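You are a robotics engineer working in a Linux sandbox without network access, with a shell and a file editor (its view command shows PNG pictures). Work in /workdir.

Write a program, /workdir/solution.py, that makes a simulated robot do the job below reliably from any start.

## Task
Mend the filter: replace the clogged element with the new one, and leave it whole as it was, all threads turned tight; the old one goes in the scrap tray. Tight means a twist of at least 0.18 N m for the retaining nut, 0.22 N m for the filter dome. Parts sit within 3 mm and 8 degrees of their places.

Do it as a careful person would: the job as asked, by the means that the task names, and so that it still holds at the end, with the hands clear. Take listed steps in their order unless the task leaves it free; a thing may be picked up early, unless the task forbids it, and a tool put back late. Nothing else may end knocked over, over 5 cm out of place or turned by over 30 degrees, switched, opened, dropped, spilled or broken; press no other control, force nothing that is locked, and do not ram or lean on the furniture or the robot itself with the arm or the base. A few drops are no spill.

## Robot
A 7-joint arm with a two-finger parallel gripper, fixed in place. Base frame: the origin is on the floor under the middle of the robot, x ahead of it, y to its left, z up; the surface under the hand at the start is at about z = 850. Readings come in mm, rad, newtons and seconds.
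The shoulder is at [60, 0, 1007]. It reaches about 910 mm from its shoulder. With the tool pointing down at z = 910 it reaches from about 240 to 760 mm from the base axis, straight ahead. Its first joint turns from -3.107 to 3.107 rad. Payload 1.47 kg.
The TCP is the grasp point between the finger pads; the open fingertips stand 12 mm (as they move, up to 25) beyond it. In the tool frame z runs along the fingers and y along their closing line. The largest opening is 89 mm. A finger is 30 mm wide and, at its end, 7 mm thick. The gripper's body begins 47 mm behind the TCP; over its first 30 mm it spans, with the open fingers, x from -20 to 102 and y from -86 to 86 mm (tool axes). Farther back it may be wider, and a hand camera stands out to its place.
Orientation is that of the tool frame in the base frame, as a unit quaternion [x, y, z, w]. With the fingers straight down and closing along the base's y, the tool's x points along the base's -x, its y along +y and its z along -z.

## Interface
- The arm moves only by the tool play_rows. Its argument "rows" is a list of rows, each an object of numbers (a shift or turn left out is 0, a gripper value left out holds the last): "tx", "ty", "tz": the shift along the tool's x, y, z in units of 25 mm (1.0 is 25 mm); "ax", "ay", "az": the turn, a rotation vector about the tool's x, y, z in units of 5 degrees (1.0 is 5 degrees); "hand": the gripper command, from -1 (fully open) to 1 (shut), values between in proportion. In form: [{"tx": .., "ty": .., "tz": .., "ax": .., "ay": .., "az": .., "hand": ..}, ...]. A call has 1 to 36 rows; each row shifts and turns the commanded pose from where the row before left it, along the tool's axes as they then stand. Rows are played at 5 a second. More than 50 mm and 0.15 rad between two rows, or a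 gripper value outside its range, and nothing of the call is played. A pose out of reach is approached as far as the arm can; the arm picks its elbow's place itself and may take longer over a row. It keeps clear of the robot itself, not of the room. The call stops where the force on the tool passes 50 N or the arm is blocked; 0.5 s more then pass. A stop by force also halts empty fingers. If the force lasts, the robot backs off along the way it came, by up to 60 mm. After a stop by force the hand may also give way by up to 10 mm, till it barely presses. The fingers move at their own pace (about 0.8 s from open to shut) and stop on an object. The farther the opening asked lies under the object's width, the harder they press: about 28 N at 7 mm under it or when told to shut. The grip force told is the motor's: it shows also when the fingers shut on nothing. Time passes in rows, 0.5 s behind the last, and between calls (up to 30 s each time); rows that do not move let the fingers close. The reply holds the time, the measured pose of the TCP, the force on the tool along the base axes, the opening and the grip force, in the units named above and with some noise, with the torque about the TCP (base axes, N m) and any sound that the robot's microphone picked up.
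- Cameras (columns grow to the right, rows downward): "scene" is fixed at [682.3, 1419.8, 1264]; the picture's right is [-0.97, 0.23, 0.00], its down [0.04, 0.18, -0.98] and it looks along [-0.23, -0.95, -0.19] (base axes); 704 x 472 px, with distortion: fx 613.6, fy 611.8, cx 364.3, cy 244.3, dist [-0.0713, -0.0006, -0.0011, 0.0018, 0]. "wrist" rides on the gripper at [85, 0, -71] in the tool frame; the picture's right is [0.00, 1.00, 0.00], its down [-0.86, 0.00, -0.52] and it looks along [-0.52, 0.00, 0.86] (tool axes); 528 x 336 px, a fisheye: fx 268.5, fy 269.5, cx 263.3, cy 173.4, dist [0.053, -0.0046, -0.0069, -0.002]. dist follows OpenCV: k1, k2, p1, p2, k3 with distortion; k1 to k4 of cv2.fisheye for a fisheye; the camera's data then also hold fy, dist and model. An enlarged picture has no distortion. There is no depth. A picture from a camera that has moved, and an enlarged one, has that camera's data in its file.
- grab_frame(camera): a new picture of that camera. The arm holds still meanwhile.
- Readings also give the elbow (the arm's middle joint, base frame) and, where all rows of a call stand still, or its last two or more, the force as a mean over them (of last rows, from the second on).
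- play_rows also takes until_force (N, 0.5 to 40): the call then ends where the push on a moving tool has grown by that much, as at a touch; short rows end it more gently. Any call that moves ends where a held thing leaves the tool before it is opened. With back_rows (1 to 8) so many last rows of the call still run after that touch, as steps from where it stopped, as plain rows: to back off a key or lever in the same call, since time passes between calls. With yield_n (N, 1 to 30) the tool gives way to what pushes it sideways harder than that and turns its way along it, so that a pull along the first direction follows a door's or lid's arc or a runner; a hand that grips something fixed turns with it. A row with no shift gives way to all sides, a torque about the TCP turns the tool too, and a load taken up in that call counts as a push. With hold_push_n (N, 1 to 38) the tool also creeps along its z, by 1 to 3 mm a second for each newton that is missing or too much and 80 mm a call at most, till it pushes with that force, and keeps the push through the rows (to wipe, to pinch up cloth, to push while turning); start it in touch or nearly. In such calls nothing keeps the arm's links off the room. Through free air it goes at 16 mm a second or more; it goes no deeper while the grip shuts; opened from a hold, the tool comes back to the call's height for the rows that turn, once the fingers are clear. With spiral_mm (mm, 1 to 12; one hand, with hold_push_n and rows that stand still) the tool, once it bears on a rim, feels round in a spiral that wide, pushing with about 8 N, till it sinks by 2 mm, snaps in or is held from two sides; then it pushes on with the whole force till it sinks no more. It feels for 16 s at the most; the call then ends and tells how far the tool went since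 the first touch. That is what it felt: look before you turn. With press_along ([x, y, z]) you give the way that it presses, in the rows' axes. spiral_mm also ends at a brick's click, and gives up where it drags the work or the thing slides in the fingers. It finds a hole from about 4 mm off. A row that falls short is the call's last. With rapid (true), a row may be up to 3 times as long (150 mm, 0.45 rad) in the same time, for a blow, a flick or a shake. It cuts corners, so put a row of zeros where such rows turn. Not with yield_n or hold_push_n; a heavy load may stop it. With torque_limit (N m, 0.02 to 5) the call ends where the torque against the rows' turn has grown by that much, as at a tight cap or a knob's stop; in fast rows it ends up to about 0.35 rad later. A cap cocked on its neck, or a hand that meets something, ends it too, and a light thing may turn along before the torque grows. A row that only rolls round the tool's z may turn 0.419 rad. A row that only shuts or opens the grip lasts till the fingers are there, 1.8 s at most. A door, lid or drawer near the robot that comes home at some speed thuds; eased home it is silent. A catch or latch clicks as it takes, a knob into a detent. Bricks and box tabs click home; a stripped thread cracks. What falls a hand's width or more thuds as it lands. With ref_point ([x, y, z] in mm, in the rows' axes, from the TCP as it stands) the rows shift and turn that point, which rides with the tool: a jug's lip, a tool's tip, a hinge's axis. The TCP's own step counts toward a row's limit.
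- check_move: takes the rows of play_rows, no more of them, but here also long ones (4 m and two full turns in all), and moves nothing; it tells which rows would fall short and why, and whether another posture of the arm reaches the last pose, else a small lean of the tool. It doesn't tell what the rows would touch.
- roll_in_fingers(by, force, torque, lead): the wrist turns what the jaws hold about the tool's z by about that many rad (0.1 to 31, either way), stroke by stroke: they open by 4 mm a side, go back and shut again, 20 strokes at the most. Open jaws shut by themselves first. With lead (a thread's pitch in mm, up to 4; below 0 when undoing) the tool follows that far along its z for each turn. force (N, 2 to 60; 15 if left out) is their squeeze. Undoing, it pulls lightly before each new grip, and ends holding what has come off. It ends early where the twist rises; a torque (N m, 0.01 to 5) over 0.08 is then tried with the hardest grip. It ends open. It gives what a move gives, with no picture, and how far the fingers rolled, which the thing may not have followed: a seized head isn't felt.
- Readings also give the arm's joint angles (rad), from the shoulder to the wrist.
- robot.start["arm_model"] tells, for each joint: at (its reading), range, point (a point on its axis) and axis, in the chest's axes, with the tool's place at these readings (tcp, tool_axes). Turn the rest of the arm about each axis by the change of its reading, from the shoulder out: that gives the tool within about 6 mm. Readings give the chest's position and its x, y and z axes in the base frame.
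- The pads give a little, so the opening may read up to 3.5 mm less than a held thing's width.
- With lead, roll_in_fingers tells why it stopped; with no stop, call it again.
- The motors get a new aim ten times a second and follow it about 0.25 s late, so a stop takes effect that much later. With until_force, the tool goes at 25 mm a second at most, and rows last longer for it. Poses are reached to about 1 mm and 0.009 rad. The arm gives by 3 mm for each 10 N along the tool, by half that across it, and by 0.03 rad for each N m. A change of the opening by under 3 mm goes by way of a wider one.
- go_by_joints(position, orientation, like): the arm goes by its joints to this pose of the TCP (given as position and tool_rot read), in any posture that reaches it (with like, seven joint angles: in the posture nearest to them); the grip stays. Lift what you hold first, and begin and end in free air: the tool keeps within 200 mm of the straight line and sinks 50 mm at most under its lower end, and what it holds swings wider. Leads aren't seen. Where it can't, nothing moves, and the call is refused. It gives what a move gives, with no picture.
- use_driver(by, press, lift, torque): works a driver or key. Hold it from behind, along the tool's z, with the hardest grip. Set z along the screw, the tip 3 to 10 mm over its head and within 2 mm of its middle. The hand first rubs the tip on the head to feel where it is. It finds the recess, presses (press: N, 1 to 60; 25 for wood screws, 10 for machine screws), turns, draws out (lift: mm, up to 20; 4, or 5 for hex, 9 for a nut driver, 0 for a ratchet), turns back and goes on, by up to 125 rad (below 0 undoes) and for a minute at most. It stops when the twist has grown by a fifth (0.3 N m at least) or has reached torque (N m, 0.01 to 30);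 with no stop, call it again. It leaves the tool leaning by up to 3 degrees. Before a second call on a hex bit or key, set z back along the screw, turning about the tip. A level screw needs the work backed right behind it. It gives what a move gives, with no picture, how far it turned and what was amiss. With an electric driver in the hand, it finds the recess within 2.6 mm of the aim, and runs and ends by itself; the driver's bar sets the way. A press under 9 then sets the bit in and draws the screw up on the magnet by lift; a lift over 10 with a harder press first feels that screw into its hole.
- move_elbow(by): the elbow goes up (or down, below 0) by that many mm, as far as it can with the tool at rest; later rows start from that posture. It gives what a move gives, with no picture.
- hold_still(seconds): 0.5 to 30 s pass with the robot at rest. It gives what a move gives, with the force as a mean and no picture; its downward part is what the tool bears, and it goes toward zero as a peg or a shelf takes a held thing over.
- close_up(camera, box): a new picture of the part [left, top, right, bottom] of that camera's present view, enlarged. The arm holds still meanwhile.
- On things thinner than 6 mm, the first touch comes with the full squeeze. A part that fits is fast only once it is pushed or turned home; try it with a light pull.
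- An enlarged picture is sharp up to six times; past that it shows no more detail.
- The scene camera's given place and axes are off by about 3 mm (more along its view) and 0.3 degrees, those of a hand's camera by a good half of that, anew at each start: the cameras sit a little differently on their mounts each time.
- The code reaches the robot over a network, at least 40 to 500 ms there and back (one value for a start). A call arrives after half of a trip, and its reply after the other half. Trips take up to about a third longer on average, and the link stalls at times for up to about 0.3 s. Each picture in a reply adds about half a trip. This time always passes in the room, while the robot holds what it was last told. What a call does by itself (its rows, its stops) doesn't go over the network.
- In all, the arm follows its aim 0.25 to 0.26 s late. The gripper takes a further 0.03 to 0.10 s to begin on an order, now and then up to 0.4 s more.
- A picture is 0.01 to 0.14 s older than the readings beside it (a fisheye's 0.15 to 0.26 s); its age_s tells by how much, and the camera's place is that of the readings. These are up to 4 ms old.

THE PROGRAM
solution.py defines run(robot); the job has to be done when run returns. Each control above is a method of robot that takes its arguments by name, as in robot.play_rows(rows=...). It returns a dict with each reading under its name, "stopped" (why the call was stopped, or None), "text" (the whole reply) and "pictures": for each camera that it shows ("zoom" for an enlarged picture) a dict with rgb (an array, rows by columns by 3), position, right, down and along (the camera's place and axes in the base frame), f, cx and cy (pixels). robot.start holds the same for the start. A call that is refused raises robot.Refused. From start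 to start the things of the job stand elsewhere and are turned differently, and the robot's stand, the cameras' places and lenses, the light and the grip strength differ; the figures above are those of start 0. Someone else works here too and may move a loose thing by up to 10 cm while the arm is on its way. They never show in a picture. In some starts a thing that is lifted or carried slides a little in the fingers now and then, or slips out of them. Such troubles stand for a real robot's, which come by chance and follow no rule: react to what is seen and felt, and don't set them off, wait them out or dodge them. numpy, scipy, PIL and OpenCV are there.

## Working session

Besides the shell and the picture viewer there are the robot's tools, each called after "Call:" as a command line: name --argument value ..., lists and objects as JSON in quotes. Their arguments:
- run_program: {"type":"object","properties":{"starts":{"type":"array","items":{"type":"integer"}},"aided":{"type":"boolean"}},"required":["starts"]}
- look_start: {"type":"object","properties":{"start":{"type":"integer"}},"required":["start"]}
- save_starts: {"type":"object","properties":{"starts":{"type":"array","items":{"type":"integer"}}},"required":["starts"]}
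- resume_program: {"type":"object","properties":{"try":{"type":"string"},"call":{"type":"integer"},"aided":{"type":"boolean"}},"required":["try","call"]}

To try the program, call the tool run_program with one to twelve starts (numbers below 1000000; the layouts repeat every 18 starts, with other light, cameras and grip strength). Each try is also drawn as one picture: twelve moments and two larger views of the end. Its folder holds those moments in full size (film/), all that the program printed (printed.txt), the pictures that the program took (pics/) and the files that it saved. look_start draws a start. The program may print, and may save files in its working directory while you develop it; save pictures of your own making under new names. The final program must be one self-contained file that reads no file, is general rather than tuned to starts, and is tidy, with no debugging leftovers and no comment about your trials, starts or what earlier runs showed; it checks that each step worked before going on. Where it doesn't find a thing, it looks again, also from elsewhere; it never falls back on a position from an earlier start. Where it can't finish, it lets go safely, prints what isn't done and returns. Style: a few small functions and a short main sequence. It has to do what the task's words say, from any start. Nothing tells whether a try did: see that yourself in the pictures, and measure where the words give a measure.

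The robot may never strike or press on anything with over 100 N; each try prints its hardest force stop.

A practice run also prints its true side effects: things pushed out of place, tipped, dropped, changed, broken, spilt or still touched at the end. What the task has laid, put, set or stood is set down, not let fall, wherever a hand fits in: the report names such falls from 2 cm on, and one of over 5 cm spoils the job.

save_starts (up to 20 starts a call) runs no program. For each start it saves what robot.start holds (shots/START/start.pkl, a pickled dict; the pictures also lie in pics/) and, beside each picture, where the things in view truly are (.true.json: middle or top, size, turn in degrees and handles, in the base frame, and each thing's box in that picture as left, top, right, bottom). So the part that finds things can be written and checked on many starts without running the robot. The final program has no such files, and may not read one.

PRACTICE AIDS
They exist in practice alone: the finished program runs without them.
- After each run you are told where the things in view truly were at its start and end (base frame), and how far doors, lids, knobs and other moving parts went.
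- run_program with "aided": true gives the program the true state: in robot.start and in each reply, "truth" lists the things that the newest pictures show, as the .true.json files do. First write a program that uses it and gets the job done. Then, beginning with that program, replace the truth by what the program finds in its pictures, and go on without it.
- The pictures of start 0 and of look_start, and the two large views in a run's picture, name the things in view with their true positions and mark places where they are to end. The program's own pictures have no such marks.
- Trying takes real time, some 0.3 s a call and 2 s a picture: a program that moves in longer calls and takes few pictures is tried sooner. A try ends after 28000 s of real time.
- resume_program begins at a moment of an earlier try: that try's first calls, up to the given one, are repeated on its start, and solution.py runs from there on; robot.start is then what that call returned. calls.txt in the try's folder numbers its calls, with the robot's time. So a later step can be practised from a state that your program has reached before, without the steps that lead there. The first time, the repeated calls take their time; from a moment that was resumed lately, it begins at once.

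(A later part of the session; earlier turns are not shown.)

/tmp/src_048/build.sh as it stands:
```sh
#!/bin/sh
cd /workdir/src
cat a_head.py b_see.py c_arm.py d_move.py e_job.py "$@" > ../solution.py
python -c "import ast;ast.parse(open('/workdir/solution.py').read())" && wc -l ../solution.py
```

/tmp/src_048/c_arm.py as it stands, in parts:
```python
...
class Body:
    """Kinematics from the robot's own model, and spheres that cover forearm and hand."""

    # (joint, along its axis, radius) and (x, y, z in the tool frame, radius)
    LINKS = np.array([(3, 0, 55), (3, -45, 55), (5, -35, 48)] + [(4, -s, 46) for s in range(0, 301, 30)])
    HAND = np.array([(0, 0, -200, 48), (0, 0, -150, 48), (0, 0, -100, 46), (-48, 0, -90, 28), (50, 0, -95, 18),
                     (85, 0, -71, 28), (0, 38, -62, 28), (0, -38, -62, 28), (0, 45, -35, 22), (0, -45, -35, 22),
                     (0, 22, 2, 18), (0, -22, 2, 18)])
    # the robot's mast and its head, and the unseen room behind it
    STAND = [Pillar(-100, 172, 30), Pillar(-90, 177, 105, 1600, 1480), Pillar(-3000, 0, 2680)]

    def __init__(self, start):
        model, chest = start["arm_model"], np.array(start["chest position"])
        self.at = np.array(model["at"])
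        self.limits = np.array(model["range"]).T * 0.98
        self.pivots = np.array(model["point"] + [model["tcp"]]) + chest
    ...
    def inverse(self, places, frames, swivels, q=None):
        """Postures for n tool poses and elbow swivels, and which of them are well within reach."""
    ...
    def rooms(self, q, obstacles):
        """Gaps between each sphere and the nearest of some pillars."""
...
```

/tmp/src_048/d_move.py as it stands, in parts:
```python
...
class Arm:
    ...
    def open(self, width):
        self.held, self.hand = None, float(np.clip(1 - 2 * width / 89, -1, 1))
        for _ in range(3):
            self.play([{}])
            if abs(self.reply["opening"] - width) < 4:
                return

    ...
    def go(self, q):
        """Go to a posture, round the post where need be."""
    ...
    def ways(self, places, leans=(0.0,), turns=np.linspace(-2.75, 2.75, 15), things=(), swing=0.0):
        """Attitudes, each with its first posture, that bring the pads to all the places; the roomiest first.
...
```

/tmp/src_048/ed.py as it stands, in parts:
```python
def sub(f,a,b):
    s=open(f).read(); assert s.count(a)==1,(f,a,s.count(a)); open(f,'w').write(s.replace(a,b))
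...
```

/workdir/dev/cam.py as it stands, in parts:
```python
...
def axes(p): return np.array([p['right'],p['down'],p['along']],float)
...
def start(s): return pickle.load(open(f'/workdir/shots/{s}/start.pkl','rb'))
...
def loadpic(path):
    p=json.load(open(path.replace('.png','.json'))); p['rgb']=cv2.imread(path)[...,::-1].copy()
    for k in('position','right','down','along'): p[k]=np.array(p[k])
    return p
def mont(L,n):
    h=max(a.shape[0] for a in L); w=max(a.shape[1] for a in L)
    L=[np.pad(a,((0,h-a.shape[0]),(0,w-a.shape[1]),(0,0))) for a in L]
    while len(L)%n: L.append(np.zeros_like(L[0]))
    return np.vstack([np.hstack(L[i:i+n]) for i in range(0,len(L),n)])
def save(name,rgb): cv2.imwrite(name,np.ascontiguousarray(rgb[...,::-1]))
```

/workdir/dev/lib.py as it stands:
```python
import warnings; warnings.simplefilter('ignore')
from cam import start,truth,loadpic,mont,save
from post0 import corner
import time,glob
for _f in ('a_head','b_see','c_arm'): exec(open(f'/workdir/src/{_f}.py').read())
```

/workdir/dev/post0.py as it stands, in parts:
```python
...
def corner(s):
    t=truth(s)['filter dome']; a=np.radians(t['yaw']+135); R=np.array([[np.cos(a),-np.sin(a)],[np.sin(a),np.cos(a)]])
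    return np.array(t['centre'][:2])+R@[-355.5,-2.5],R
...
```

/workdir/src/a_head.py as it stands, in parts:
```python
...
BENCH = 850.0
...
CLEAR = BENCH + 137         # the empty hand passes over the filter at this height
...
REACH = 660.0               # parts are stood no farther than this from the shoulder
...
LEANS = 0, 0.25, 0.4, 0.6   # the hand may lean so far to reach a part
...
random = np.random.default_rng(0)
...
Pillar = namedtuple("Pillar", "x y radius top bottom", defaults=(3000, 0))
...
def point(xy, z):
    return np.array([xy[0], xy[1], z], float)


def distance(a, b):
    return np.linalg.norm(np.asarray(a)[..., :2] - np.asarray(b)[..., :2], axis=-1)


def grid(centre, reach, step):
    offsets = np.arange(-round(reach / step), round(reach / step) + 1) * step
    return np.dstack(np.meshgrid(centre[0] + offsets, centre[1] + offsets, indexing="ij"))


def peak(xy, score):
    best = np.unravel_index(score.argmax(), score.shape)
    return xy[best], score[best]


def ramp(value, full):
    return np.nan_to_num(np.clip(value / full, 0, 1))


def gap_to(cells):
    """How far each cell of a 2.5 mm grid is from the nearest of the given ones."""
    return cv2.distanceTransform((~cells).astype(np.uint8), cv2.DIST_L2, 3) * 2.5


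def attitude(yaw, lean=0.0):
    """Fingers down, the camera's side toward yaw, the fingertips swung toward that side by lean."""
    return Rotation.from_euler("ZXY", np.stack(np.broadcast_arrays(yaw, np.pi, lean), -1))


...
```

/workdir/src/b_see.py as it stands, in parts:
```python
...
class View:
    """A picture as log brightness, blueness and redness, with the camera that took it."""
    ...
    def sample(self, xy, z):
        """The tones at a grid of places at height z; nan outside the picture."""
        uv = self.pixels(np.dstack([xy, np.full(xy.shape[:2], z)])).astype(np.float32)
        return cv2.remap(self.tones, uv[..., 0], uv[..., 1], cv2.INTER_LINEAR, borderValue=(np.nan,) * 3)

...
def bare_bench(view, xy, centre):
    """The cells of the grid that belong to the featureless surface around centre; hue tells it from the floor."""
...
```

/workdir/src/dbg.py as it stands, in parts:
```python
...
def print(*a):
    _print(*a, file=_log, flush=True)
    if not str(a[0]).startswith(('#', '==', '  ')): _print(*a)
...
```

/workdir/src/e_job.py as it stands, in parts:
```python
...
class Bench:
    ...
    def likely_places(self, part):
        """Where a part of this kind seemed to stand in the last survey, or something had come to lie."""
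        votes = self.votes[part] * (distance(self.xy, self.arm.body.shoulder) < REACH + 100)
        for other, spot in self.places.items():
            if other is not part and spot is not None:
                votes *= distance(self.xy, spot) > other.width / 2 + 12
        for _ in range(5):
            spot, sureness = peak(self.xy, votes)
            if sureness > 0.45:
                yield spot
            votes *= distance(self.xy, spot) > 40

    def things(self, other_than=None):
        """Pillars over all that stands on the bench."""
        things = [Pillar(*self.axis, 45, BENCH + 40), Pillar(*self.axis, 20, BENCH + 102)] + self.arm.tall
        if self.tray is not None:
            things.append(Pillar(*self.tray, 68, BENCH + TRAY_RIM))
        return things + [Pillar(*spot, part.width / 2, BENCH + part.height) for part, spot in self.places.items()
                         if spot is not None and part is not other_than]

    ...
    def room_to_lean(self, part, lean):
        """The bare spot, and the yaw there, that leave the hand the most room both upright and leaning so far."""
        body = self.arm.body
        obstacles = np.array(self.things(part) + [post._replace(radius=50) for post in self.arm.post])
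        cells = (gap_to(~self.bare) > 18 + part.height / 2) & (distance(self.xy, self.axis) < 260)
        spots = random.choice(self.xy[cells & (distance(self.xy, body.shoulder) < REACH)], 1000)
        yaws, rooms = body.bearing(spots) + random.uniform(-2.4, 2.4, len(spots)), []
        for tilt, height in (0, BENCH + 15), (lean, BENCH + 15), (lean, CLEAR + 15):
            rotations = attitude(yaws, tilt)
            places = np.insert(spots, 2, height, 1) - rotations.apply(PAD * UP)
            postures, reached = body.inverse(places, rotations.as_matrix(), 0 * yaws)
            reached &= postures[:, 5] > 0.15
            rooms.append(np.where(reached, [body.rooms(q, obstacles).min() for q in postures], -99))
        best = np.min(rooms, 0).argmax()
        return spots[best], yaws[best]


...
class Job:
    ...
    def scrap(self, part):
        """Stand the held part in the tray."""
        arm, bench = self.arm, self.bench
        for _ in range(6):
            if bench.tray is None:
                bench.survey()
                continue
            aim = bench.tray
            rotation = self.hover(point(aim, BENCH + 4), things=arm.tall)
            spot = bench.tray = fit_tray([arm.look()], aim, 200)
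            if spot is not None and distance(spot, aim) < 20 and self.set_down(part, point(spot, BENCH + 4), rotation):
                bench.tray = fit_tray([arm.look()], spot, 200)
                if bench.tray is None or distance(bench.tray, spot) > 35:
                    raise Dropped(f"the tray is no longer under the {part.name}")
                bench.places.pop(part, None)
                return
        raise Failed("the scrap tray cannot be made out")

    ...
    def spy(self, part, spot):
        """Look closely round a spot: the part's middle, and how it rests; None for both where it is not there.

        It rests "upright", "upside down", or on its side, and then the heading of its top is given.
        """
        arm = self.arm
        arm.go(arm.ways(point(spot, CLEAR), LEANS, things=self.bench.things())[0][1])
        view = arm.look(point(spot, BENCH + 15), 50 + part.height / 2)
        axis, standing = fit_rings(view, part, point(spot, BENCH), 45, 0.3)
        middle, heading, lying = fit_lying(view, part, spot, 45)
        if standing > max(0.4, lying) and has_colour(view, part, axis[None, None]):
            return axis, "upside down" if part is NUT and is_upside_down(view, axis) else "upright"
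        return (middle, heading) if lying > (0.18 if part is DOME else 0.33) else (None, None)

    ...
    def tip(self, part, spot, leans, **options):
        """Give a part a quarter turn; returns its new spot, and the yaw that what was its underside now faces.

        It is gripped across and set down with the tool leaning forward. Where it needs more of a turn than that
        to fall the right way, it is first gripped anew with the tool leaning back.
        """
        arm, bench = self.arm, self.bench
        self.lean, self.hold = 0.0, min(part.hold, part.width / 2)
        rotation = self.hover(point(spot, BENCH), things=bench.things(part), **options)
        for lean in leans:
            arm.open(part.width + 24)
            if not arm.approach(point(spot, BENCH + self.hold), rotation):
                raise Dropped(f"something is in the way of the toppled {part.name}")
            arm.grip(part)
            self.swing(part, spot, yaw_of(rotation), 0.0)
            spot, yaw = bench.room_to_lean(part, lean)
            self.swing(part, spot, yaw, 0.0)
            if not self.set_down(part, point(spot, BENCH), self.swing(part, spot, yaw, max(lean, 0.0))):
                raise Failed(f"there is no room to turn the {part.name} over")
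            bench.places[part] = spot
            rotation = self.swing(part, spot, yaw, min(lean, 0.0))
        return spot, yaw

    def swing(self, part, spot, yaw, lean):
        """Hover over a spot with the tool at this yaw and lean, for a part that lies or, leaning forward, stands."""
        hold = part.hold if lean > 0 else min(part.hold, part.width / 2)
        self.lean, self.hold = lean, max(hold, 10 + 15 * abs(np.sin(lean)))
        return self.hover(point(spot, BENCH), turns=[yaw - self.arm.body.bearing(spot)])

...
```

Call:
run_program --starts '[2,3,5,120,6,8]' --aided true

```text
start 2: the program ran to its end; ended at 601 s after 289 calls; force stops 0; side effects: none; picture: runs/051_start2/film.png
truly, at the start (base frame, mm): new element middle [629.0, 427.0, 870.0], turned 125.0 degrees; retaining nut middle [566.0, 325.0, 943.0], turned -135.0 degrees; filter dome middle [566.0, 325.0, 922.0], turned -135.0 degrees; clogged element middle [566.0, 325.0, 916.0], turned -135.0 degrees; vac scrap top [484.0, 216.0, 854.0], turned -135.0 degrees; scrap tray middle [484.0, 216.0, 864.0], turned -135.0 degrees
truly, at the end (base frame, mm): new element middle [629.0, 427.0, 870.0], turned 125.0 degrees; retaining nut middle [596.0, 240.0, 857.0], turned -152.0 degrees; filter dome middle [494.0, 402.0, 888.0], turned 52.0 degrees; clogged element middle [396.0, 235.0, 866.0], turned -30.0 degrees; vac scrap top [484.0, 216.0, 854.0], turned -135.0 degrees; scrap tray middle [484.0, 216.0, 864.0], turned -135.0 degrees; leaflet middle [723.0, 155.0, 983.0], turned -119.0 degrees
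Trying again: harness toppled the old one.
Trying again: the clogged element slipped out.
Trying again: the fingers missed the clogged element.
Trying again: the fingers missed the clogged element.
Trying again: the fingers missed the clogged element.
Stopped: the clogged element keeps slipping out. Not done: put the clogged element in the tray; fit the new element; screw the nut on; screw the dome on.

start 3: the program ran to its end; ended at 1496 s after 678 calls; force stops 0; side effects: none; picture: runs/051_start3/film.png
truly, at the start (base frame, mm): new element middle [602.0, 435.0, 870.0], turned 121.0 degrees; retaining nut middle [601.0, 290.0, 943.0], turned -135.0 degrees; filter dome middle [601.0, 290.0, 922.0], turned -135.0 degrees; clogged element middle [601.0, 290.0, 916.0], turned -135.0 degrees; vac scrap top [477.0, 380.0, 854.0], turned 122.0 degrees; leaflet middle [741.0, 140.0, 983.0], turned -131.0 degrees; scrap tray middle [477.0, 380.0, 864.0], turned 122.0 degrees
truly, at the end (base frame, mm): new element middle [601.0, 290.0, 916.0], turned 71.0 degrees; retaining nut middle [601.0, 290.0, 943.0], turned -74.0 degrees; filter dome middle [601.0, 290.0, 922.0], turned -51.0 degrees; clogged element middle [478.0, 383.0, 874.0], turned 163.0 degrees; vac scrap top [477.0, 380.0, 854.0], turned 122.0 degrees; leaflet middle [741.0, 140.0, 983.0], turned -131.0 degrees; scrap tray middle [477.0, 380.0, 864.0], turned 122.0 degrees
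Trying again: harness toppled the old one.
Trying again: the fingers missed the clogged element.
Trying again: the fingers missed the clogged element.
Trying again: the fingers missed the clogged element.
tip clogged 2 call 327 tilt [180]
tip retaini 2 call 451 tilt [90]
tip retaini 1 call 480 tilt [0]
tip filter  2 call 629 tilt [0]
The filter is mended.

start 5: the program ran to its end; ended at 1559 s after 665 calls; force stops 0; side effects: none; picture: runs/051_start5/film.png
truly, at the start (base frame, mm): new element middle [244.0, 415.0, 870.0], turned 132.0 degrees; retaining nut middle [424.0, 325.0, 943.0], turned -135.0 degrees; filter dome middle [424.0, 325.0, 922.0], turned -135.0 degrees; clogged element middle [424.0, 325.0, 916.0], turned -135.0 degrees; vac scrap top [327.0, 350.0, 854.0], turned 135.0 degrees; leaflet middle [574.0, 227.0, 983.0], turned -134.0 degrees
truly, at the end (base frame, mm): new element middle [425.0, 325.0, 916.0], turned -109.0 degrees; retaining nut middle [424.0, 325.0, 943.0], turned 75.0 degrees; filter dome middle [424.0, 325.0, 922.0], turned 2.0 degrees; clogged element middle [327.0, 352.0, 874.0], turned 153.0 degrees; vac scrap top [327.0, 350.0, 854.0], turned 135.0 degrees; leaflet middle [574.0, 227.0, 983.0], turned -134.0 degrees; scrap tray middle [327.0, 350.0, 864.0], turned 135.0 degrees
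Trying again: harness toppled the old one.
Trying again: the fingers missed the clogged element.
Trying again: the clogged element slipped out.
tip clogged 2 call 267 tilt [0]
tip new ele 2 call 360 tilt [0]
tip retaini 2 call 433 tilt [90]
tip retaini 1 call 460 tilt [0]
tip filter  2 call 616 tilt [0]
The filter is mended.

start 120: the program ran to its end; ended at 1304 s after 621 calls; force stops 0; side effects: none; picture: runs/051_start120/film.png
truly, at the start (base frame, mm): new element middle [545.0, 394.0, 870.0], turned 75.0 degrees; retaining nut middle [530.0, 290.0, 943.0], turned -135.0 degrees; filter dome middle [530.0, 290.0, 922.0], turned -135.0 degrees; clogged element middle [530.0, 290.0, 916.0], turned -135.0 degrees; vac scrap top [449.0, 180.0, 854.0], turned -135.0 degrees
truly, at the end (base frame, mm): new element middle [530.0, 291.0, 916.0], turned -162.0 degrees; retaining nut middle [530.0, 290.0, 943.0], turned -154.0 degrees; filter dome middle [530.0, 290.0, 922.0], turned 12.0 degrees; clogged element middle [449.0, 181.0, 874.0], turned 71.0 degrees; vac scrap top [449.0, 180.0, 854.0], turned -135.0 degrees; scrap tray middle [449.0, 180.0, 864.0], turned -135.0 degrees; leaflet middle [703.0, 97.0, 983.0], turned -121.0 degrees
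Trying again: harness toppled the old one.
tip clogged 2 call 222 tilt [0]
tip new ele 2 call 305 tilt [0]
tip retaini 2 call 384 tilt [90]
tip retaini 1 call 414 tilt [0]
tip filter  2 call 572 tilt [0]
The filter is mended.

start 6: the program ran to its end; ended at 330 s after 164 calls; force stops 0; side effects: vac clogged was dropped, not set down; picture: runs/051_start6/film.png
truly, at the start (base frame, mm): new element middle [425.0, 534.0, 870.0], turned 106.0 degrees; retaining nut middle [495.0, 396.0, 943.0], turned -135.0 degrees; filter dome middle [495.0, 396.0, 922.0], turned -135.0 degrees; clogged element middle [495.0, 396.0, 916.0], turned -135.0 degrees; vac scrap top [414.0, 286.0, 854.0], turned -135.0 degrees; scrap tray middle [414.0, 286.0, 864.0], turned -135.0 degrees; leaflet middle [608.0, 182.0, 983.0], turned -138.0 degrees
truly, at the end (base frame, mm): new element middle [425.0, 534.0, 870.0], turned 106.0 degrees; retaining nut middle [342.0, 487.0, 857.0], turned -120.0 degrees; filter dome middle [360.0, 414.0, 888.0], turned 12.0 degrees; clogged element middle [229.0, 433.0, 866.0], turned 119.0 degrees; vac scrap top [414.0, 286.0, 854.0], turned -135.0 degrees; scrap tray middle [414.0, 286.0, 864.0], turned -135.0 degrees; leaflet middle [608.0, 182.0, 983.0], turned -138.0 degrees
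Stopped: the arm was blocked; the commanded pose is now the measured one. Not done: put the clogged element in the tray; fit the new element; screw the nut on; screw the dome on.

start 8: the program ran to its end; ended at 1113 s after 512 calls; force stops 0; side effects: vac dome is still touched; picture: runs/051_start8/film.png
truly, at the start (base frame, mm): new element middle [383.0, 603.0, 870.0], turned -138.0 degrees; retaining nut middle [460.0, 431.0, 943.0], turned -135.0 degrees; filter dome middle [460.0, 431.0, 922.0], turned -135.0 degrees; clogged element middle [460.0, 431.0, 916.0], turned -135.0 degrees; vac scrap top [342.0, 477.0, 854.0], turned 170.0 degrees; scrap tray middle [342.0, 477.0, 864.0], turned 170.0 degrees
truly, at the end (base frame, mm): new element middle [460.0, 431.0, 916.0], turned -71.0 degrees; retaining nut middle [460.0, 431.0, 943.0], turned 114.0 degrees; filter dome middle [381.0, 342.0, 888.0], turned 43.0 degrees; clogged element middle [341.0, 479.0, 874.0], turned -43.0 degrees; vac scrap top [342.0, 477.0, 854.0], turned 170.0 degrees; scrap tray middle [342.0, 477.0, 864.0], turned 170.0 degrees; leaflet middle [572.0, 268.0, 983.0], turned -117.0 degrees
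Trying again: harness toppled the old one.
tip clogged 2 call 227 tilt [0]
tip new ele 2 call 321 tilt [0]
tip retaini 2 call 395 tilt [90]
tip retaini 1 call 423 tilt [0]
H)], 1000)
  File "numpy/random/_generator.pyx", line 869, in numpy.random._generator.Generator.choice
ValueError: a cannot be empty unless no samples are taken
```

```bash
cd /workdir/runs; grep -B12 -A3 "blocked" 051_start6/log.txt | head -24 | cut -c1-250; grep find_post 051_start6/log.txt; for s in 2 3 5; do echo "--- $s"; sed -n '/harness toppled/,$p' 051_start$s/log.txt | grep -E 'TRUTH clog|fit_lying|Trying|== tip|foot' | grep -v "foot .4[78][0-9]\.[0-9]* *\(21\|37\|38\)" | head -22 | cut -c1-130; done
```

```text
      TRUTH clogged element [429.0, 460.0, 995.0] tilt 2
#155 go_b0  t309.5 [361.8, 523.9, 1008.7] y34 l[4 1] F[0.7, 0.7, -1.1] T-0.01 o31.3 g27.7 j7 0.64 sw -0.33 room 81 
      TRUTH clogged element [362.0, 524.0, 996.0] tilt 0
#156 play2  t310.6 [361.7, 524.0, 1019.3] y34 l[4 1] F[-0.2, 0.0, 0.3] T0.0 o31.3 g27.4 j7 0.63 sw -0.34 room 81 
#157 play12  t313.2 [360.5, 524.1, 1135.7] y34 l[-2 -1] F[0.4, -0.6, -1.1] T0.0 o31.3 g28.2 j7 0.55 sw 2.73 room 62 out of reach, approached as far as the arm can: row 9 (row 9: the arm is stretched; short by 7.0 mm and 0.0 ra
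      TRUTH clogged element [361.0, 524.0, 1122.0] tilt 0
== detour
  -> detour 2
#158 go_b0  t317.1 [397.7, 426.2, 1249.5] y16 l[ 50 116] F[-0.1, -0.1, 0.0] T0.01 o31.3 g27.7 j7 0.70 sw -0.34 room 116 
      TRUTH clogged element [399.0, 428.0, 1236.0] tilt 7
#159 go_b0  t319.6 [454.0, 511.0, 1178.9] y11 l[637  59] F[0.3, 0.7, 0.6] T-0.03 o31.3 g28.4 j7 1.09 sw -0.11 room 33 
      TRUTH clogged element [463.0, 512.0, 1168.0] tilt 40
#160 go_b0  t321.5 [366.6, 517.3, 1025.3] y31 l[644 393] F[0.4, -0.4, -0.6] T0.04 o31.3 g28.4 j7 1.42 sw -0.00 room 26 the wrist leant on something, up to 27 N; stopped: the arm was blocked; the commanded pose is now the measured one
      TRUTH clogged element [376.0, 523.0, 1017.0] tilt 49
Stopped: the arm was blocked; the commanded pose is now the measured one. Not done: put the clogged element in the tray; fit the new element; screw the nut on; screw the dome on.
== park clogged element
== free_spot
  -> free_spot [291.68 388.76]
#161 play11  t325.4 [369.2, 516.9, 1042.9] y31 l[653 388] F[-0.8, 0.7, 0.0] T-0.03 o31.3 g27.6 j7 1.38 sw -0.00 room 23 the wrist leant on something, up to 24 N; stopped in row 3: the arm was blocked; the commanded pose is now the measured one
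#162 play36 {'until_force': 4} t327.4 [367.6, 516.5, 1013.1] y31 l[652 385] F[0.0, 0.2, -0.8] T0.0 o31.3 g27.3 j7 1.48 sw -0.00 room 26 the wrist leant on something, up to 22 N; stopped in row 7: the arm was blocked; the commanded pose is now the mea
#163 play1  t328.4 [367.6, 516.5, 1014.4] y31 l[652 385] F[-0.1, 0.09, 0.21] T-0.04 o47.7 g0.1 j7 1.48 sw -0.00 room 25 the wrist leant on something, up to 4 N; heard: thud
      TRUTH clogged element [222.0, 429.0, 875.0] tilt 112
#164 play5  t329.8 [369.1, 515.0, 1032.8] y31 l[653 382] F[1.1, 0.4, -1.3] T-0.01 o47.7 g0.1 j7 1.41 sw -0.00 room 25 the wrist leant on something, up to 17 N; stopped in row 5: the arm was blocked (hand on something outside); the commanded pose is n
      TRUTH clogged element [229.0, 433.0, 866.0] tilt 90
  -> find_post [[ 143.   384.2   30.  3000.     0. ]]
--- 2
Trying again: harness toppled the old one.
  -> fit_lying clogged element (array([522.7 , 219.48]), np.float64(2.356194490192345), np.float64(0.08533655439057732))
  -> fit_rings clogged element foot [403.1  375.28 850.  ] d [ 12.6 -39.9] fit 0.27
  -> fit_lying clogged element (array([400.3 , 370.38]), np.float64(2.0943951023931953), np.float64(0.46397239472331353))
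  -> fit_rings retaining nut foot [420.6  337.78 850.  ] d [1.4 0.2] fit 0.85
  -> fit_rings retaining nut foot [422.   337.98 850.  ] d [-1.2  0.8] fit 0.77
  -> fit_rings clogged element foot [400.3  370.38 850.  ] d [  9.3 -12. ] fit 0.25
  -> fit_lying clogged element (array([399.6 , 371.08]), np.float64(1.832595714594046), np.float64(0.498870893951149))
== tip clogged element [399.6  371.08] [-0.5, 0.85] {'turns': array([1.  , 4.14])} truth [([399.0, 370.0, 866.0], 90)]
      TRUTH clogged element [401.0, 370.0, 992.0] tilt 90
      TRUTH clogged element [396.0, 235.0, 866.0] tilt 90
Trying again: the clogged element slipped out.
  -> fit_lying clogged element (array([469.5 , 215.78]), np.float64(3.665191429188092), np.float64(0.09806189731052634))
  -> fit_rings clogged element foot [478.1  275.28 850.  ] d [43.2 20.7] fit 0.28
  -> fit_lying clogged element (array([466.9 , 280.88]), np.float64(0.0), np.float64(0.09084078650326655))
Trying again: the fingers missed the clogged element.
  -> fit_lying clogged element (array([468.9 , 217.88]), np.float64(0.5235987755982988), np.float64(0.06087080709155638))
  -> fit_rings clogged element foot [478.1  275.28 850.  ] d [45.  10.5] fit 0.37
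  -> fit_lying clogged element (array([471.1 , 273.88]), np.float64(0.0), np.float64(0.08974671775032292))
Trying again: the fingers missed the clogged element.
  -> fit_lying clogged element (array([468.9 , 217.88]), np.float64(3.665191429188092), np.float64(0.06738393680586721))
  -> fit_rings clogged element foot [478.1  272.78 850.  ] d [42.9 22.2] fit 0.33
--- 3
Trying again: harness toppled the old one.
  -> fit_lying clogged element (array([477.38, 338.66]), np.float64(1.3089969389957472), np.float64(0.06052873415153736))
  -> fit_rings clogged element foot [460.98 212.26 850.  ] d [15.3 27. ] fit 0.27
  -> fit_lying clogged element (array([416.18, 167.46]), np.float64(0.0), np.float64(0.0))
Trying again: the fingers missed the clogged element.
  -> fit_lying clogged element (array([480.38, 414.96]), np.float64(0.5235987755982988), np.float64(0.12857580704126798))
  -> fit_rings clogged element foot [533.48 367.26 850.  ] d [-9.9  3.3] fit 0.20
  -> fit_lying clogged element (array([533.48, 363.06]), np.float64(1.3089969389957472), np.float64(0.06387845944405793))
  -> fit_rings clogged element foot [438.48 194.76 850.  ] d [39.3 44.1] fit 0.25
  -> fit_lying clogged element (array([393.68, 149.96]), np.float64(0.0), np.float64(0.0))
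Trying again: the fingers missed the clogged element.
  -> fit_lying clogged element (array([480.98, 416.36]), np.float64(0.5235987755982988), np.float64(0.09171671159477633))
  -> fit_rings clogged element foot [533.48 367.26 850.  ] d [-15.    3.3] fit 0.20
  -> fit_lying clogged element (array([533.48, 362.36]), np.float64(1.3089969389957472), np.float64(0.07305525908728193))
  -> fit_rings clogged element foot [463.48 212.26 850.  ] d [ 45.  -43.8] fit 0.28
  -> fit_lying clogged element (array([418.68, 167.46]), np.float64(0.0), np.float64(0.0))
Trying again: the fingers missed the clogged element.
  -> fit_lying clogged element (array([478.98, 414.96]), np.float64(0.5235987755982988), np.float64(0.1066813225175918))
  -> fit_rings clogged element foot [533.48 367.26 850.  ] d [-8.1 11.7] fit 0.20
  -> fit_lying clogged element (array([503.38, 402.26]), np.float64(5.235987755982989), np.float64(0.06955062670837828))
  -> fit_rings clogged element foot [463.48 207.26 850.  ] d [ 45. -39.] fit 0.30
  -> fit_lying clogged element (array([418.68, 162.46]), np.float64(0.0), np.float64(0.0))
--- 5
Trying again: harness toppled the old one.
  -> fit_rings clogged element foot [328.23 349.83 850.  ] d [-45.   -3.9] fit 0.22
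  -> fit_lying clogged element (array([334.53, 316.93]), np.float64(1.0471975511965976), np.float64(0.05546802683550244))
  -> fit_rings clogged element foot [344.23 545.83 850.  ] d [-11.7 -14.1] fit 0.24
  -> fit_lying clogged element (array([348.43, 531.83]), np.float64(3.926990816987241), np.float64(0.628580778201966))
== tip clogged element [348.43 531.83] [-0.5, 0.85] {'turns': array([2.85, 5.99])} truth [([348.0, 531.0, 866.0], 90)]
      TRUTH clogged element [398.0, 562.0, 866.0] tilt 90
Trying again: the fingers missed the clogged element.
  -> fit_rings clogged element foot [328.23 351.83 850.  ] d [ 27.  -41.7] fit 0.24
  -> fit_lying clogged element (array([300.93, 358.83]), np.float64(3.4033920413889427), np.float64(0.05433077310567252))
  -> fit_rings clogged element foot [401.73 593.33 850.  ] d [  3.6 -16.8] fit 0.23
  -> fit_lying clogged element (array([398.23, 563.23]), np.float64(0.5235987755982988), np.float64(0.590686198053647))
== tip clogged element [398.23 563.23] [-0.5, 0.85] {'turns': array([-0.51,  2.64])} truth [([398.0, 562.0, 866.0], 90)]
      TRUTH clogged element [398.0, 563.0, 992.0] tilt 90
      TRUTH clogged element [404.0, 405.0, 1028.0] tilt 85
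      TRUTH clogged element [356.0, 214.0, 991.0] tilt 90
      TRUTH clogged element [357.0, 214.0, 880.0] tilt 90
      TRUTH clogged element [357.0, 213.0, 989.0] tilt 90
      TRUTH clogged element [357.0, 213.0, 989.0] tilt 118
      TRUTH clogged element [235.0, 254.0, 866.0] tilt 90
Trying again: the clogged element slipped out.
  -> fit_rings clogged element foot [328.23 349.83 850.  ] d [-24.9 -37.2] fit 0.22
```

```bash
cd /workdir/runs; grep -H find_post *_start6/log.txt *_start24/log.txt *_start42/log.txt *_start60/log.txt *_start78/log.txt 2>/dev/null | cut -c1-100; ls 051_start6/film; cat ../dev/post0.py | head -20; python - <<'E'
import cv2,glob,numpy as np
f=sorted(glob.glob('/workdir/runs/051_start6/film/*'))[-1]
im=cv2.imread('/workdir/runs/051_start6/film.png'); print(im.shape)
cv2.imwrite('/tmp/m.png',im[-im.shape[0]*2//5:])
E
```

```text
028_start6/log.txt:  -> find_post [[ 143.   384.2   30.  3000. ]]
029_start6/log.txt:  -> find_post [[ 143.   384.2   30.  3000. ]]
044_start6/log.txt:  -> find_post [[ 149.   384.2   30.  3000.     0. ]]
045_start6/log.txt:  -> find_post [[ 143.1  384.3   30.  3000.     0. ]]
046_start6/log.txt:  -> find_post [[ 143.   384.2   30.  3000.     0. ]]
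047_start6/log.txt:  -> find_post [[ 143.   384.2   30.  3000.     0. ]]
048_start6/log.txt:  -> find_post [[ 143.1  384.3   30.  3000.     0. ]]
051_start6/log.txt:  -> find_post [[ 143.   384.2   30.  3000.     0. ]]
033_start78/log.txt:  -> find_post [[ 140.3  391.4   30.  3000. ]]
00_0s.png
01_22s.png
02_51s.png
03_71s.png
04_89s.png
05_108s.png
06_137s.png
07_164s.png
08_197s.png
09_234s.png
10_291s.png
11_330s.png
from cam import *
def polar(p,az,el):
    A,E=np.meshgrid(az,el)
    P=np.asarray(p['position'])+np.stack([np.cos(A)*np.cos(E),np.sin(A)*np.cos(E),np.sin(E)],-1)*100
    uv=project(p,P).astype(np.float32)
    ok=((P-p['position'])@p['along'])>(20 if p['model']=='fisheye' else 70)
    uv[~ok]=-10
    return cv2.remap(p['rgb'],uv[...,0],uv[...,1],cv2.INTER_LINEAR)
def corner(s):
    t=truth(s)['filter dome']; a=np.radians(t['yaw']+135); R=np.array([[np.cos(a),-np.sin(a)],[np.sin(a),np.cos(a)]])
    return np.array(t['centre'][:2])+R@[-355.5,-2.5],R
if __name__=='__main__':
    L=[]
    for s in [0,1,2,5,7,8,9,13,14,17,18,22,23,31,34,15]:
        p=start(s)['pictures']['wrist']; c,R=corner(s)
        im=polar(p,np.radians(np.arange(180,-180,-.5)),np.radians(np.arange(-10,-88,-.5)))
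        d=c-p['position'][:2]; u=int((180-np.degrees(np.arctan2(d[1],d[0])))*2)
        cv2.line(im,(u,0),(u,15),(0,255,0),1); cv2.putText(im,f'{s} {np.hypot(*d):.0f}',(5,20),0,0.6,(255,255,0),1)
        L.append(im)
    save('o.png',mont(L,2))
(1000, 1280, 3)
```

View /tmp/m.png

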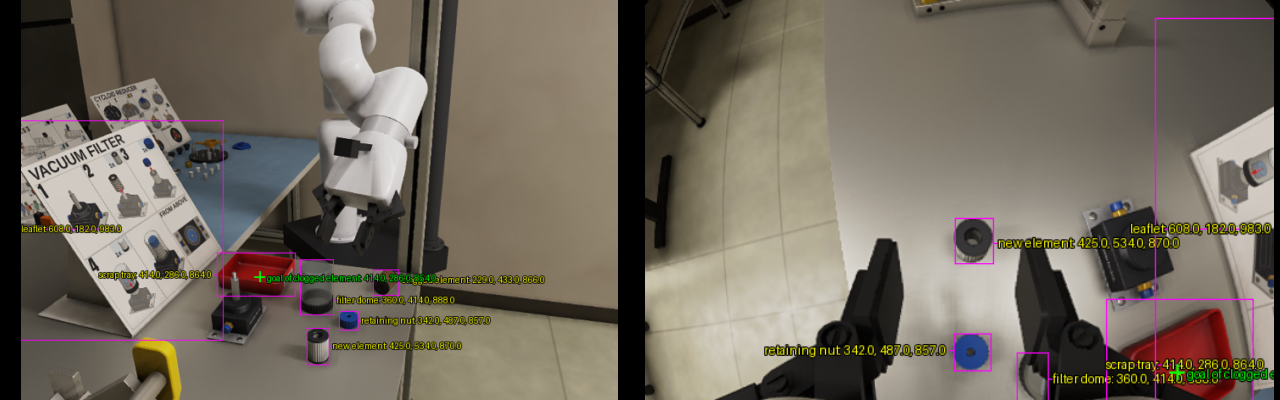

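```bash
cd /workdir/dev; cat > /tmp/g.py <<'E'
from lib import *
np.set_printoptions(precision=1,suppress=True)
b=Body(start(6)); print((b.pivots-b.pivots[7])@b.tool, b.axes@b.tool, b.at, b.limits)
R=attitude(np.radians(31.4),np.arcsin(np.hypot(.644,.393)))
q,ok=b.inverse(np.array([[366.6,517.3,1025.3]]),R.as_matrix()[None],np.zeros(1)); print(q,ok)
print(b.rooms(q[0],[Pillar(143,384,30)]))
for z in -230,-250,-270: print(z,distance(np.array([366.6,517.3,1025.3])+R.apply([0,0,z]),(143,384))-30)
from post0 import corner; print(corner(6)[0])
E
PYTHONPATH=$PYTHONPATH:. python /tmp/g.py; python - <<'E'
import cv2
im=cv2.imread('/workdir/runs/051_start6/film/11_330s.png'); print(im.shape); h,w=im.shape[:2]
cv2.imwrite('/tmp/m.png',cv2.resize(im[:h*3//5,w*2//5:w*4//5],None,fx=2,fy=2))
E
```

```text
[[ 302.4 -258.   154.9]
 [ 302.4 -258.   154.9]
 [ 351.4 -300.8 -130.8]
 [ 312.5 -267.4 -142.4]
 [  57.8  -49.4 -246.7]
 [  57.8  -49.4 -246.7]
 [   0.    -0.  -149.8]
 [   0.     0.     0. ]] [[-0.  -0.  -1. ]
 [ 0.7  0.8 -0. ]
 [ 0.2 -0.1 -1. ]
 [ 0.7  0.8 -0. ]
 [-0.8  0.6 -0.1]
 [ 0.7  0.8  0. ]
 [ 0.  -0.   1. ]] [ 0.7 -0.2 -0.   1.7 -0.   1.6 -2.4] [[-3.  -2.  -3.  -0.1 -3.  -1.6 -3. ]
 [ 3.   2.   3.   3.1  3.   3.   3. ]]
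[[ 1.1  0.   0.   2.1 -1.1  0.5  1.4]] [ True]
[245.  261.5  44.   26.5  25.6  30.9  41.5  56.1  73.6  93.1 114.  135.8
 158.3 181.4  31.4  69.2 108.9 102.9 173.5 204.5 159.4 158.4 186.7 185.7
 215.  214.5]
-230 56.82513423075898
-250 41.74522355097716
-270 26.670082676576918
[139.5 393.5]
(400, 640, 3)
```

View /tmp/m.png

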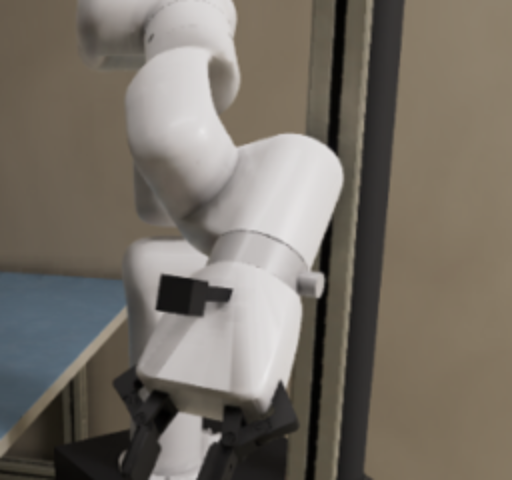

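```bash
cd /workdir/dev; grep "TRUTH clog" ../runs/051_start3/log.txt | sed -n 2,8p; cat > lie5.py <<'E'
from lib import *
import json,re
L=[]
for s,lost in (('051_start2',(396,235)),('051_start3',None)):
    log=open(f'../runs/{s}/log.txt').read()
    axis=np.array([float(x) for x in re.search(r'calibrate \[([^\]]*)\]',log)[1].split()]); xy=grid(axis,380,2.5)
    fs=[f for f in sorted(glob.glob(f'/workdir/runs/{s}/pics/*wrist.png'))]
    J=[json.load(open(f[:-3]+'json')) for f in fs]
    ok=[distance(np.array(j['position'])+np.array(j['along'])*[1,1,0]/0.52*85,axis)<15 and j['position'][2]<1160 for j in J]
    groups=[];i=0
    while i<len(fs)-3:
        if all(ok[i:i+4]): groups.append(fs[i:i+4]); i+=4
        else: i+=1
    print(s,[g[0][-13:-10] for g in groups]); once=False
    for k,g in enumerate(groups[:3]):
        views=[View(loadpic(f)) for f in g]
        bare=np.any([bare_bench(v,xy,axis) for v in views],0); once=once|bare
        on_bench = ramp(cv2.blur(bare.astype(np.float32), (41, 41)), 0.5)
        stray=gap_to(bare|~once)
        if k:
            o=np.nanmedian([v.sample(xy,BENCH+10)[...,0] for v in views],0); L.append(np.dstack([np.clip(np.exp(np.nan_to_num(o)),0,255)]*3).astype(np.uint8)[::-1,::-1])
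            L.append(np.dstack([np.clip(stray*12,0,255),once*80,bare*120]).astype(np.uint8)[::-1,::-1])
save('/tmp/m.png',mont(L,4))
E
python lie5.py
```

```text
      TRUTH clogged element [601.0, 289.0, 994.0] tilt 0
      TRUTH clogged element [599.0, 288.0, 1110.0] tilt 0
      TRUTH clogged element [591.0, 227.0, 1074.0] tilt 4
      TRUTH clogged element [529.0, 104.0, 994.0] tilt 0
      TRUTH clogged element [527.0, 103.0, 1002.0] tilt 26
      TRUTH clogged element [528.0, 105.0, 1004.0] tilt 48
      TRUTH clogged element [528.0, 105.0, 887.0] tilt 49
051_start2 ['036', '205', '263', '284', '305']
051_start3 ['038', '209', '236', '267', '296', '422', '461', '507', '639']
```

View /tmp/m.png

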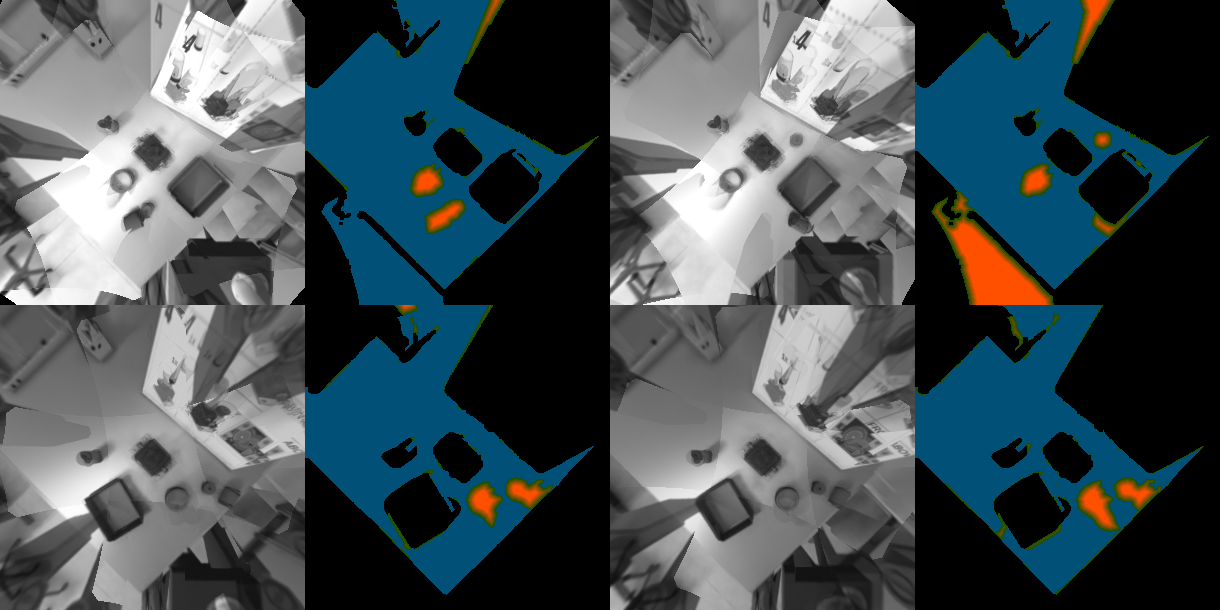

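```bash
cd /workdir/src; cat > /tmp/e.py <<'E'
import sys; sys.path.insert(0,'/workdir/src')
from ed import *
sub('c_arm.py','''    HAND = np.array([(0, 0, -200, 48), (0, 0, -150, 48), (0, 0, -100, 46), (-48, 0, -90, 28), (50, 0, -95, 18),
                     (85, 0, -71, 28), (0, 38, -62, 28), (0, -38, -62, 28), (0, 45, -35, 22), (0, -45, -35, 22),
                     (0, 22, 2, 18), (0, -22, 2, 18)])''','''    HAND = np.array([(0, 0, -250, 48), (0, 0, -200, 48), (0, 0, -150, 48), (0, 0, -100, 46), (-48, 0, -90, 28),
                     (50, 0, -95, 18), (85, 0, -71, 28), (0, 38, -62, 28), (0, -38, -62, 28), (0, 45, -35, 22),
                     (0, -45, -35, 22), (0, 22, 2, 18), (0, -22, 2, 18)])''')
f='e_job.py'
sub(f,'''        votes = self.votes[part] * (distance(self.xy, self.arm.body.shoulder) < REACH + 100)
''','''        votes = self.votes[part] * ramp(360 - distance(self.xy, self.axis), 160)
        votes *= distance(self.xy, self.arm.body.shoulder) < REACH + 100
''')
sub(f,'''        for _ in range(5):
            spot, sureness = peak(self.xy, votes)
            if sureness > 0.45:''','''        for _ in range(6):
            spot, sureness = peak(self.xy, votes)
            if sureness > 0.2:''')
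sub(f,'''        cells = (gap_to(~self.bare) > 18 + part.height / 2) & (distance(self.xy, self.axis) < 260)
        spots = random.choice(self.xy[cells & (distance(self.xy, body.shoulder) < REACH)], 1000)
''','''        free = gap_to(~self.bare) * (distance(self.xy, self.axis) < 260) * (distance(self.xy, body.shoulder) < REACH)
        spots = random.choice(self.xy[free >= min(18 + part.height / 2, 0.7 * free.max())], 1000)
''')
sub(f,'''        arm.go(arm.ways(point(spot, CLEAR), LEANS, things=self.bench.things())[0][1])
''','''        q = arm.ways(point(spot, CLEAR), LEANS, things=self.bench.things())[0][1]
        if arm.body.rooms(q, arm.tall).min() < -10:
            return None, None
        arm.go(q)
''')
sub(f,"self.lean, self.hold = 0.0, min(part.hold, part.width / 2)","self.lean, self.hold = 0.0, part.width / 2 - 5")
sub(f,"hold = part.hold if lean > 0 else min(part.hold, part.width / 2)","hold = part.hold if lean > 0 else part.width / 2 - 5")
E
python /tmp/e.py; awk 'length>120' [a-e]_*.py; ./build.sh dbg.py x_topple.py
```

```text
1241 ../solution.py
```

Call:
run_program --starts '[2,6,8,7,9,12]' --aided true

```text
start 2: the program ran to its end; ended at 625 s after 330 calls; force stops 0; side effects: vac clogged on the floor; picture: runs/052_start2/film.png
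truly, at the start (base frame, mm): new element middle [629.0, 427.0, 870.0], turned 125.0 degrees; retaining nut middle [566.0, 325.0, 943.0], turned -135.0 degrees; filter dome middle [566.0, 325.0, 922.0], turned -135.0 degrees; clogged element middle [566.0, 325.0, 916.0], turned -135.0 degrees; vac scrap top [484.0, 216.0, 854.0], turned -135.0 degrees; scrap tray middle [484.0, 216.0, 864.0], turned -135.0 degrees
truly, at the end (base frame, mm): new element middle [629.0, 427.0, 870.0], turned 125.0 degrees; retaining nut middle [435.0, 323.0, 857.0], turned -64.0 degrees; filter dome middle [495.0, 401.0, 888.0], turned 52.0 degrees; vac scrap top [484.0, 216.0, 854.0], turned -135.0 degrees; scrap tray middle [484.0, 216.0, 864.0], turned -135.0 degrees; leaflet middle [723.0, 155.0, 983.0], turned -119.0 degrees
Trying again: harness toppled the old one.
Trying again: the retaining nut slipped out.
Trying again: the fingers missed the clogged element.
Trying again: the fingers missed the clogged element.
Trying again: the fingers missed the clogged element.
Stopped: the clogged element keeps slipping out. Not done: put the clogged element in the tray; fit the new element; screw the nut on; screw the dome on.

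start 6: the program ran to its end; ended at 950 s after 469 calls; force stops 0; side effects: none; picture: runs/052_start6/film.png
truly, at the start (base frame, mm): new element middle [425.0, 534.0, 870.0], turned 106.0 degrees; retaining nut middle [495.0, 396.0, 943.0], turned -135.0 degrees; filter dome middle [495.0, 396.0, 922.0], turned -135.0 degrees; clogged element middle [495.0, 396.0, 916.0], turned -135.0 degrees; vac scrap top [414.0, 286.0, 854.0], turned -135.0 degrees; scrap tray middle [414.0, 286.0, 864.0], turned -135.0 degrees; leaflet middle [608.0, 182.0, 983.0], turned -138.0 degrees
truly, at the end (base frame, mm): new element middle [459.0, 555.0, 866.0], turned 103.0 degrees; retaining nut middle [340.0, 482.0, 857.0], turned -119.0 degrees; filter dome middle [358.0, 414.0, 888.0], turned 11.0 degrees; clogged element middle [415.0, 284.0, 874.0], turned 98.0 degrees; vac scrap top [414.0, 286.0, 854.0], turned -135.0 degrees; scrap tray middle [414.0, 286.0, 864.0], turned -135.0 degrees; leaflet middle [608.0, 182.0, 983.0], turned -138.0 degrees
Trying again: harness toppled the old one.
Trying again: the clogged element slipped out.
Trying again: the fingers missed the clogged element.
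Trying again: the fingers missed the clogged element.
Trying again: the new element slipped out.
Trying again: the new element slipped out.
Trying again: the fingers missed the new element.
Stopped: no posture reaches [459. 555. 861.]. Not done: fit the new element; screw the nut on; screw the dome on.

start 8: the program ran to its end; ended at 1286 s after 610 calls; force stops 0; side effects: none; picture: runs/052_start8/film.png
truly, at the start (base frame, mm): new element middle [383.0, 603.0, 870.0], turned -138.0 degrees; retaining nut middle [460.0, 431.0, 943.0], turned -135.0 degrees; filter dome middle [460.0, 431.0, 922.0], turned -135.0 degrees; clogged element middle [460.0, 431.0, 916.0], turned -135.0 degrees; vac scrap top [342.0, 477.0, 854.0], turned 170.0 degrees; scrap tray middle [342.0, 477.0, 864.0], turned 170.0 degrees
truly, at the end (base frame, mm): new element middle [459.0, 432.0, 916.0], turned -147.0 degrees; retaining nut middle [460.0, 431.0, 943.0], turned -127.0 degrees; filter dome middle [460.0, 431.0, 922.0], turned -17.0 degrees; clogged element middle [341.0, 473.0, 874.0], turned 94.0 degrees; vac scrap top [340.0, 472.0, 854.0], turned 170.0 degrees; leaflet middle [572.0, 268.0, 983.0], turned -117.0 degrees; scrap tray middle [340.0, 472.0, 864.0], turned 170.0 degrees
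Trying again: harness toppled the old one.
tip clogged 2 call 225 tilt [0]
tip retaini 2 call 348 tilt [90]
tip retaini 1 call 379 tilt [0]
tip filter  2 call 546 tilt [0]
The filter is mended.

start 7: the program ran to its end; ended at 1340 s after 663 calls; force stops 0; side effects: none; picture: runs/052_start7/film.png
truly, at the start (base frame, mm): new element middle [405.0, 364.0, 870.0], turned 27.0 degrees; retaining nut middle [495.0, 325.0, 943.0], turned -135.0 degrees; filter dome middle [495.0, 325.0, 922.0], turned -135.0 degrees; clogged element middle [495.0, 325.0, 916.0], turned -135.0 degrees; vac scrap top [414.0, 216.0, 854.0], turned -135.0 degrees; scrap tray middle [414.0, 216.0, 864.0], turned -135.0 degrees
truly, at the end (base frame, mm): new element middle [495.0, 325.0, 916.0], turned 115.0 degrees; retaining nut middle [495.0, 325.0, 943.0], turned 113.0 degrees; filter dome middle [495.0, 325.0, 922.0], turned -52.0 degrees; clogged element middle [414.0, 217.0, 874.0], turned -70.0 degrees; vac scrap top [414.0, 216.0, 854.0], turned -135.0 degrees; scrap tray middle [414.0, 216.0, 864.0], turned -135.0 degrees; leaflet middle [681.0, 149.0, 983.0], turned -124.0 degrees
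Trying again: harness toppled the old one.
Trying again: the fingers missed the clogged element.
tip clogged 2 call 238 tilt [180]
tip new ele 2 call 331 tilt [0]
tip retaini 2 call 409 tilt [90]
tip retaini 1 call 460 tilt [0]
tip filter  2 call 612 tilt [0]
The filter is mended.

start 9: the program ran to its end; ended at 1167 s after 538 calls; force stops 0; side effects: none; picture: runs/052_start9/film.png
truly, at the start (base frame, mm): new element middle [383.0, 485.0, 870.0], turned 68.0 degrees; retaining nut middle [424.0, 325.0, 943.0], turned -135.0 degrees; filter dome middle [424.0, 325.0, 922.0], turned -135.0 degrees; clogged element middle [424.0, 325.0, 916.0], turned -135.0 degrees; vac scrap top [302.0, 409.0, 854.0], turned 147.0 degrees; scrap tray middle [302.0, 409.0, 864.0], turned 147.0 degrees
truly, at the end (base frame, mm): new element middle [424.0, 326.0, 916.0], turned -124.0 degrees; retaining nut middle [424.0, 325.0, 943.0], turned 29.0 degrees; filter dome middle [428.0, 570.0, 878.0], turned 80.0 degrees; clogged element middle [299.0, 410.0, 874.0], turned 147.0 degrees; vac scrap top [302.0, 409.0, 854.0], turned 147.0 degrees; scrap tray middle [302.0, 409.0, 864.0], turned 147.0 degrees; leaflet middle [524.0, 160.0, 983.0], turned -155.0 degrees
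Trying again: harness toppled the old one.
tip clogged 2 call 227 tilt [0]
tip new ele 2 call 336 tilt [0]
tip retaini 2 call 404 tilt [90]
tip retaini 1 call 433 tilt [0]
harness: the filter dome slipped out
Stopped: no posture reaches [430. 569. 872.]. Not done: screw the dome on.

start 12: the program ran to its end; ended at 1336 s after 607 calls; force stops 0; side effects: none; picture: runs/052_start12/film.png
truly, at the start (base frame, mm): new element middle [545.0, 394.0, 870.0], turned 75.0 degrees; retaining nut middle [530.0, 290.0, 943.0], turned -135.0 degrees; filter dome middle [530.0, 290.0, 922.0], turned -135.0 degrees; clogged element middle [530.0, 290.0, 916.0], turned -135.0 degrees; vac scrap top [449.0, 180.0, 854.0], turned -135.0 degrees; scrap tray middle [449.0, 180.0, 864.0], turned -135.0 degrees; leaflet middle [703.0, 97.0, 983.0], turned -121.0 degrees
truly, at the end (base frame, mm): new element middle [531.0, 290.0, 916.0], turned 84.0 degrees; retaining nut middle [530.0, 290.0, 943.0], turned 0.0 degrees; filter dome middle [530.0, 290.0, 922.0], turned -63.0 degrees; clogged element middle [450.0, 182.0, 874.0], turned 95.0 degrees; vac scrap top [449.0, 180.0, 854.0], turned -135.0 degrees; scrap tray middle [449.0, 180.0, 864.0], turned -135.0 degrees; leaflet middle [717.0, 94.0, 983.0], turned -118.0 degrees
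Trying again: harness toppled the old one.
Trying again: the clogged element slipped out.
tip clogged 2 call 251 tilt [180]
harness: the new element slipped out
tip new ele 2 call 335 tilt [180]
harness: the retaining nut slipped out
harness: the filter dome slipped out
tip filter  2 call 536 tilt [0]
The filter is mended.
```

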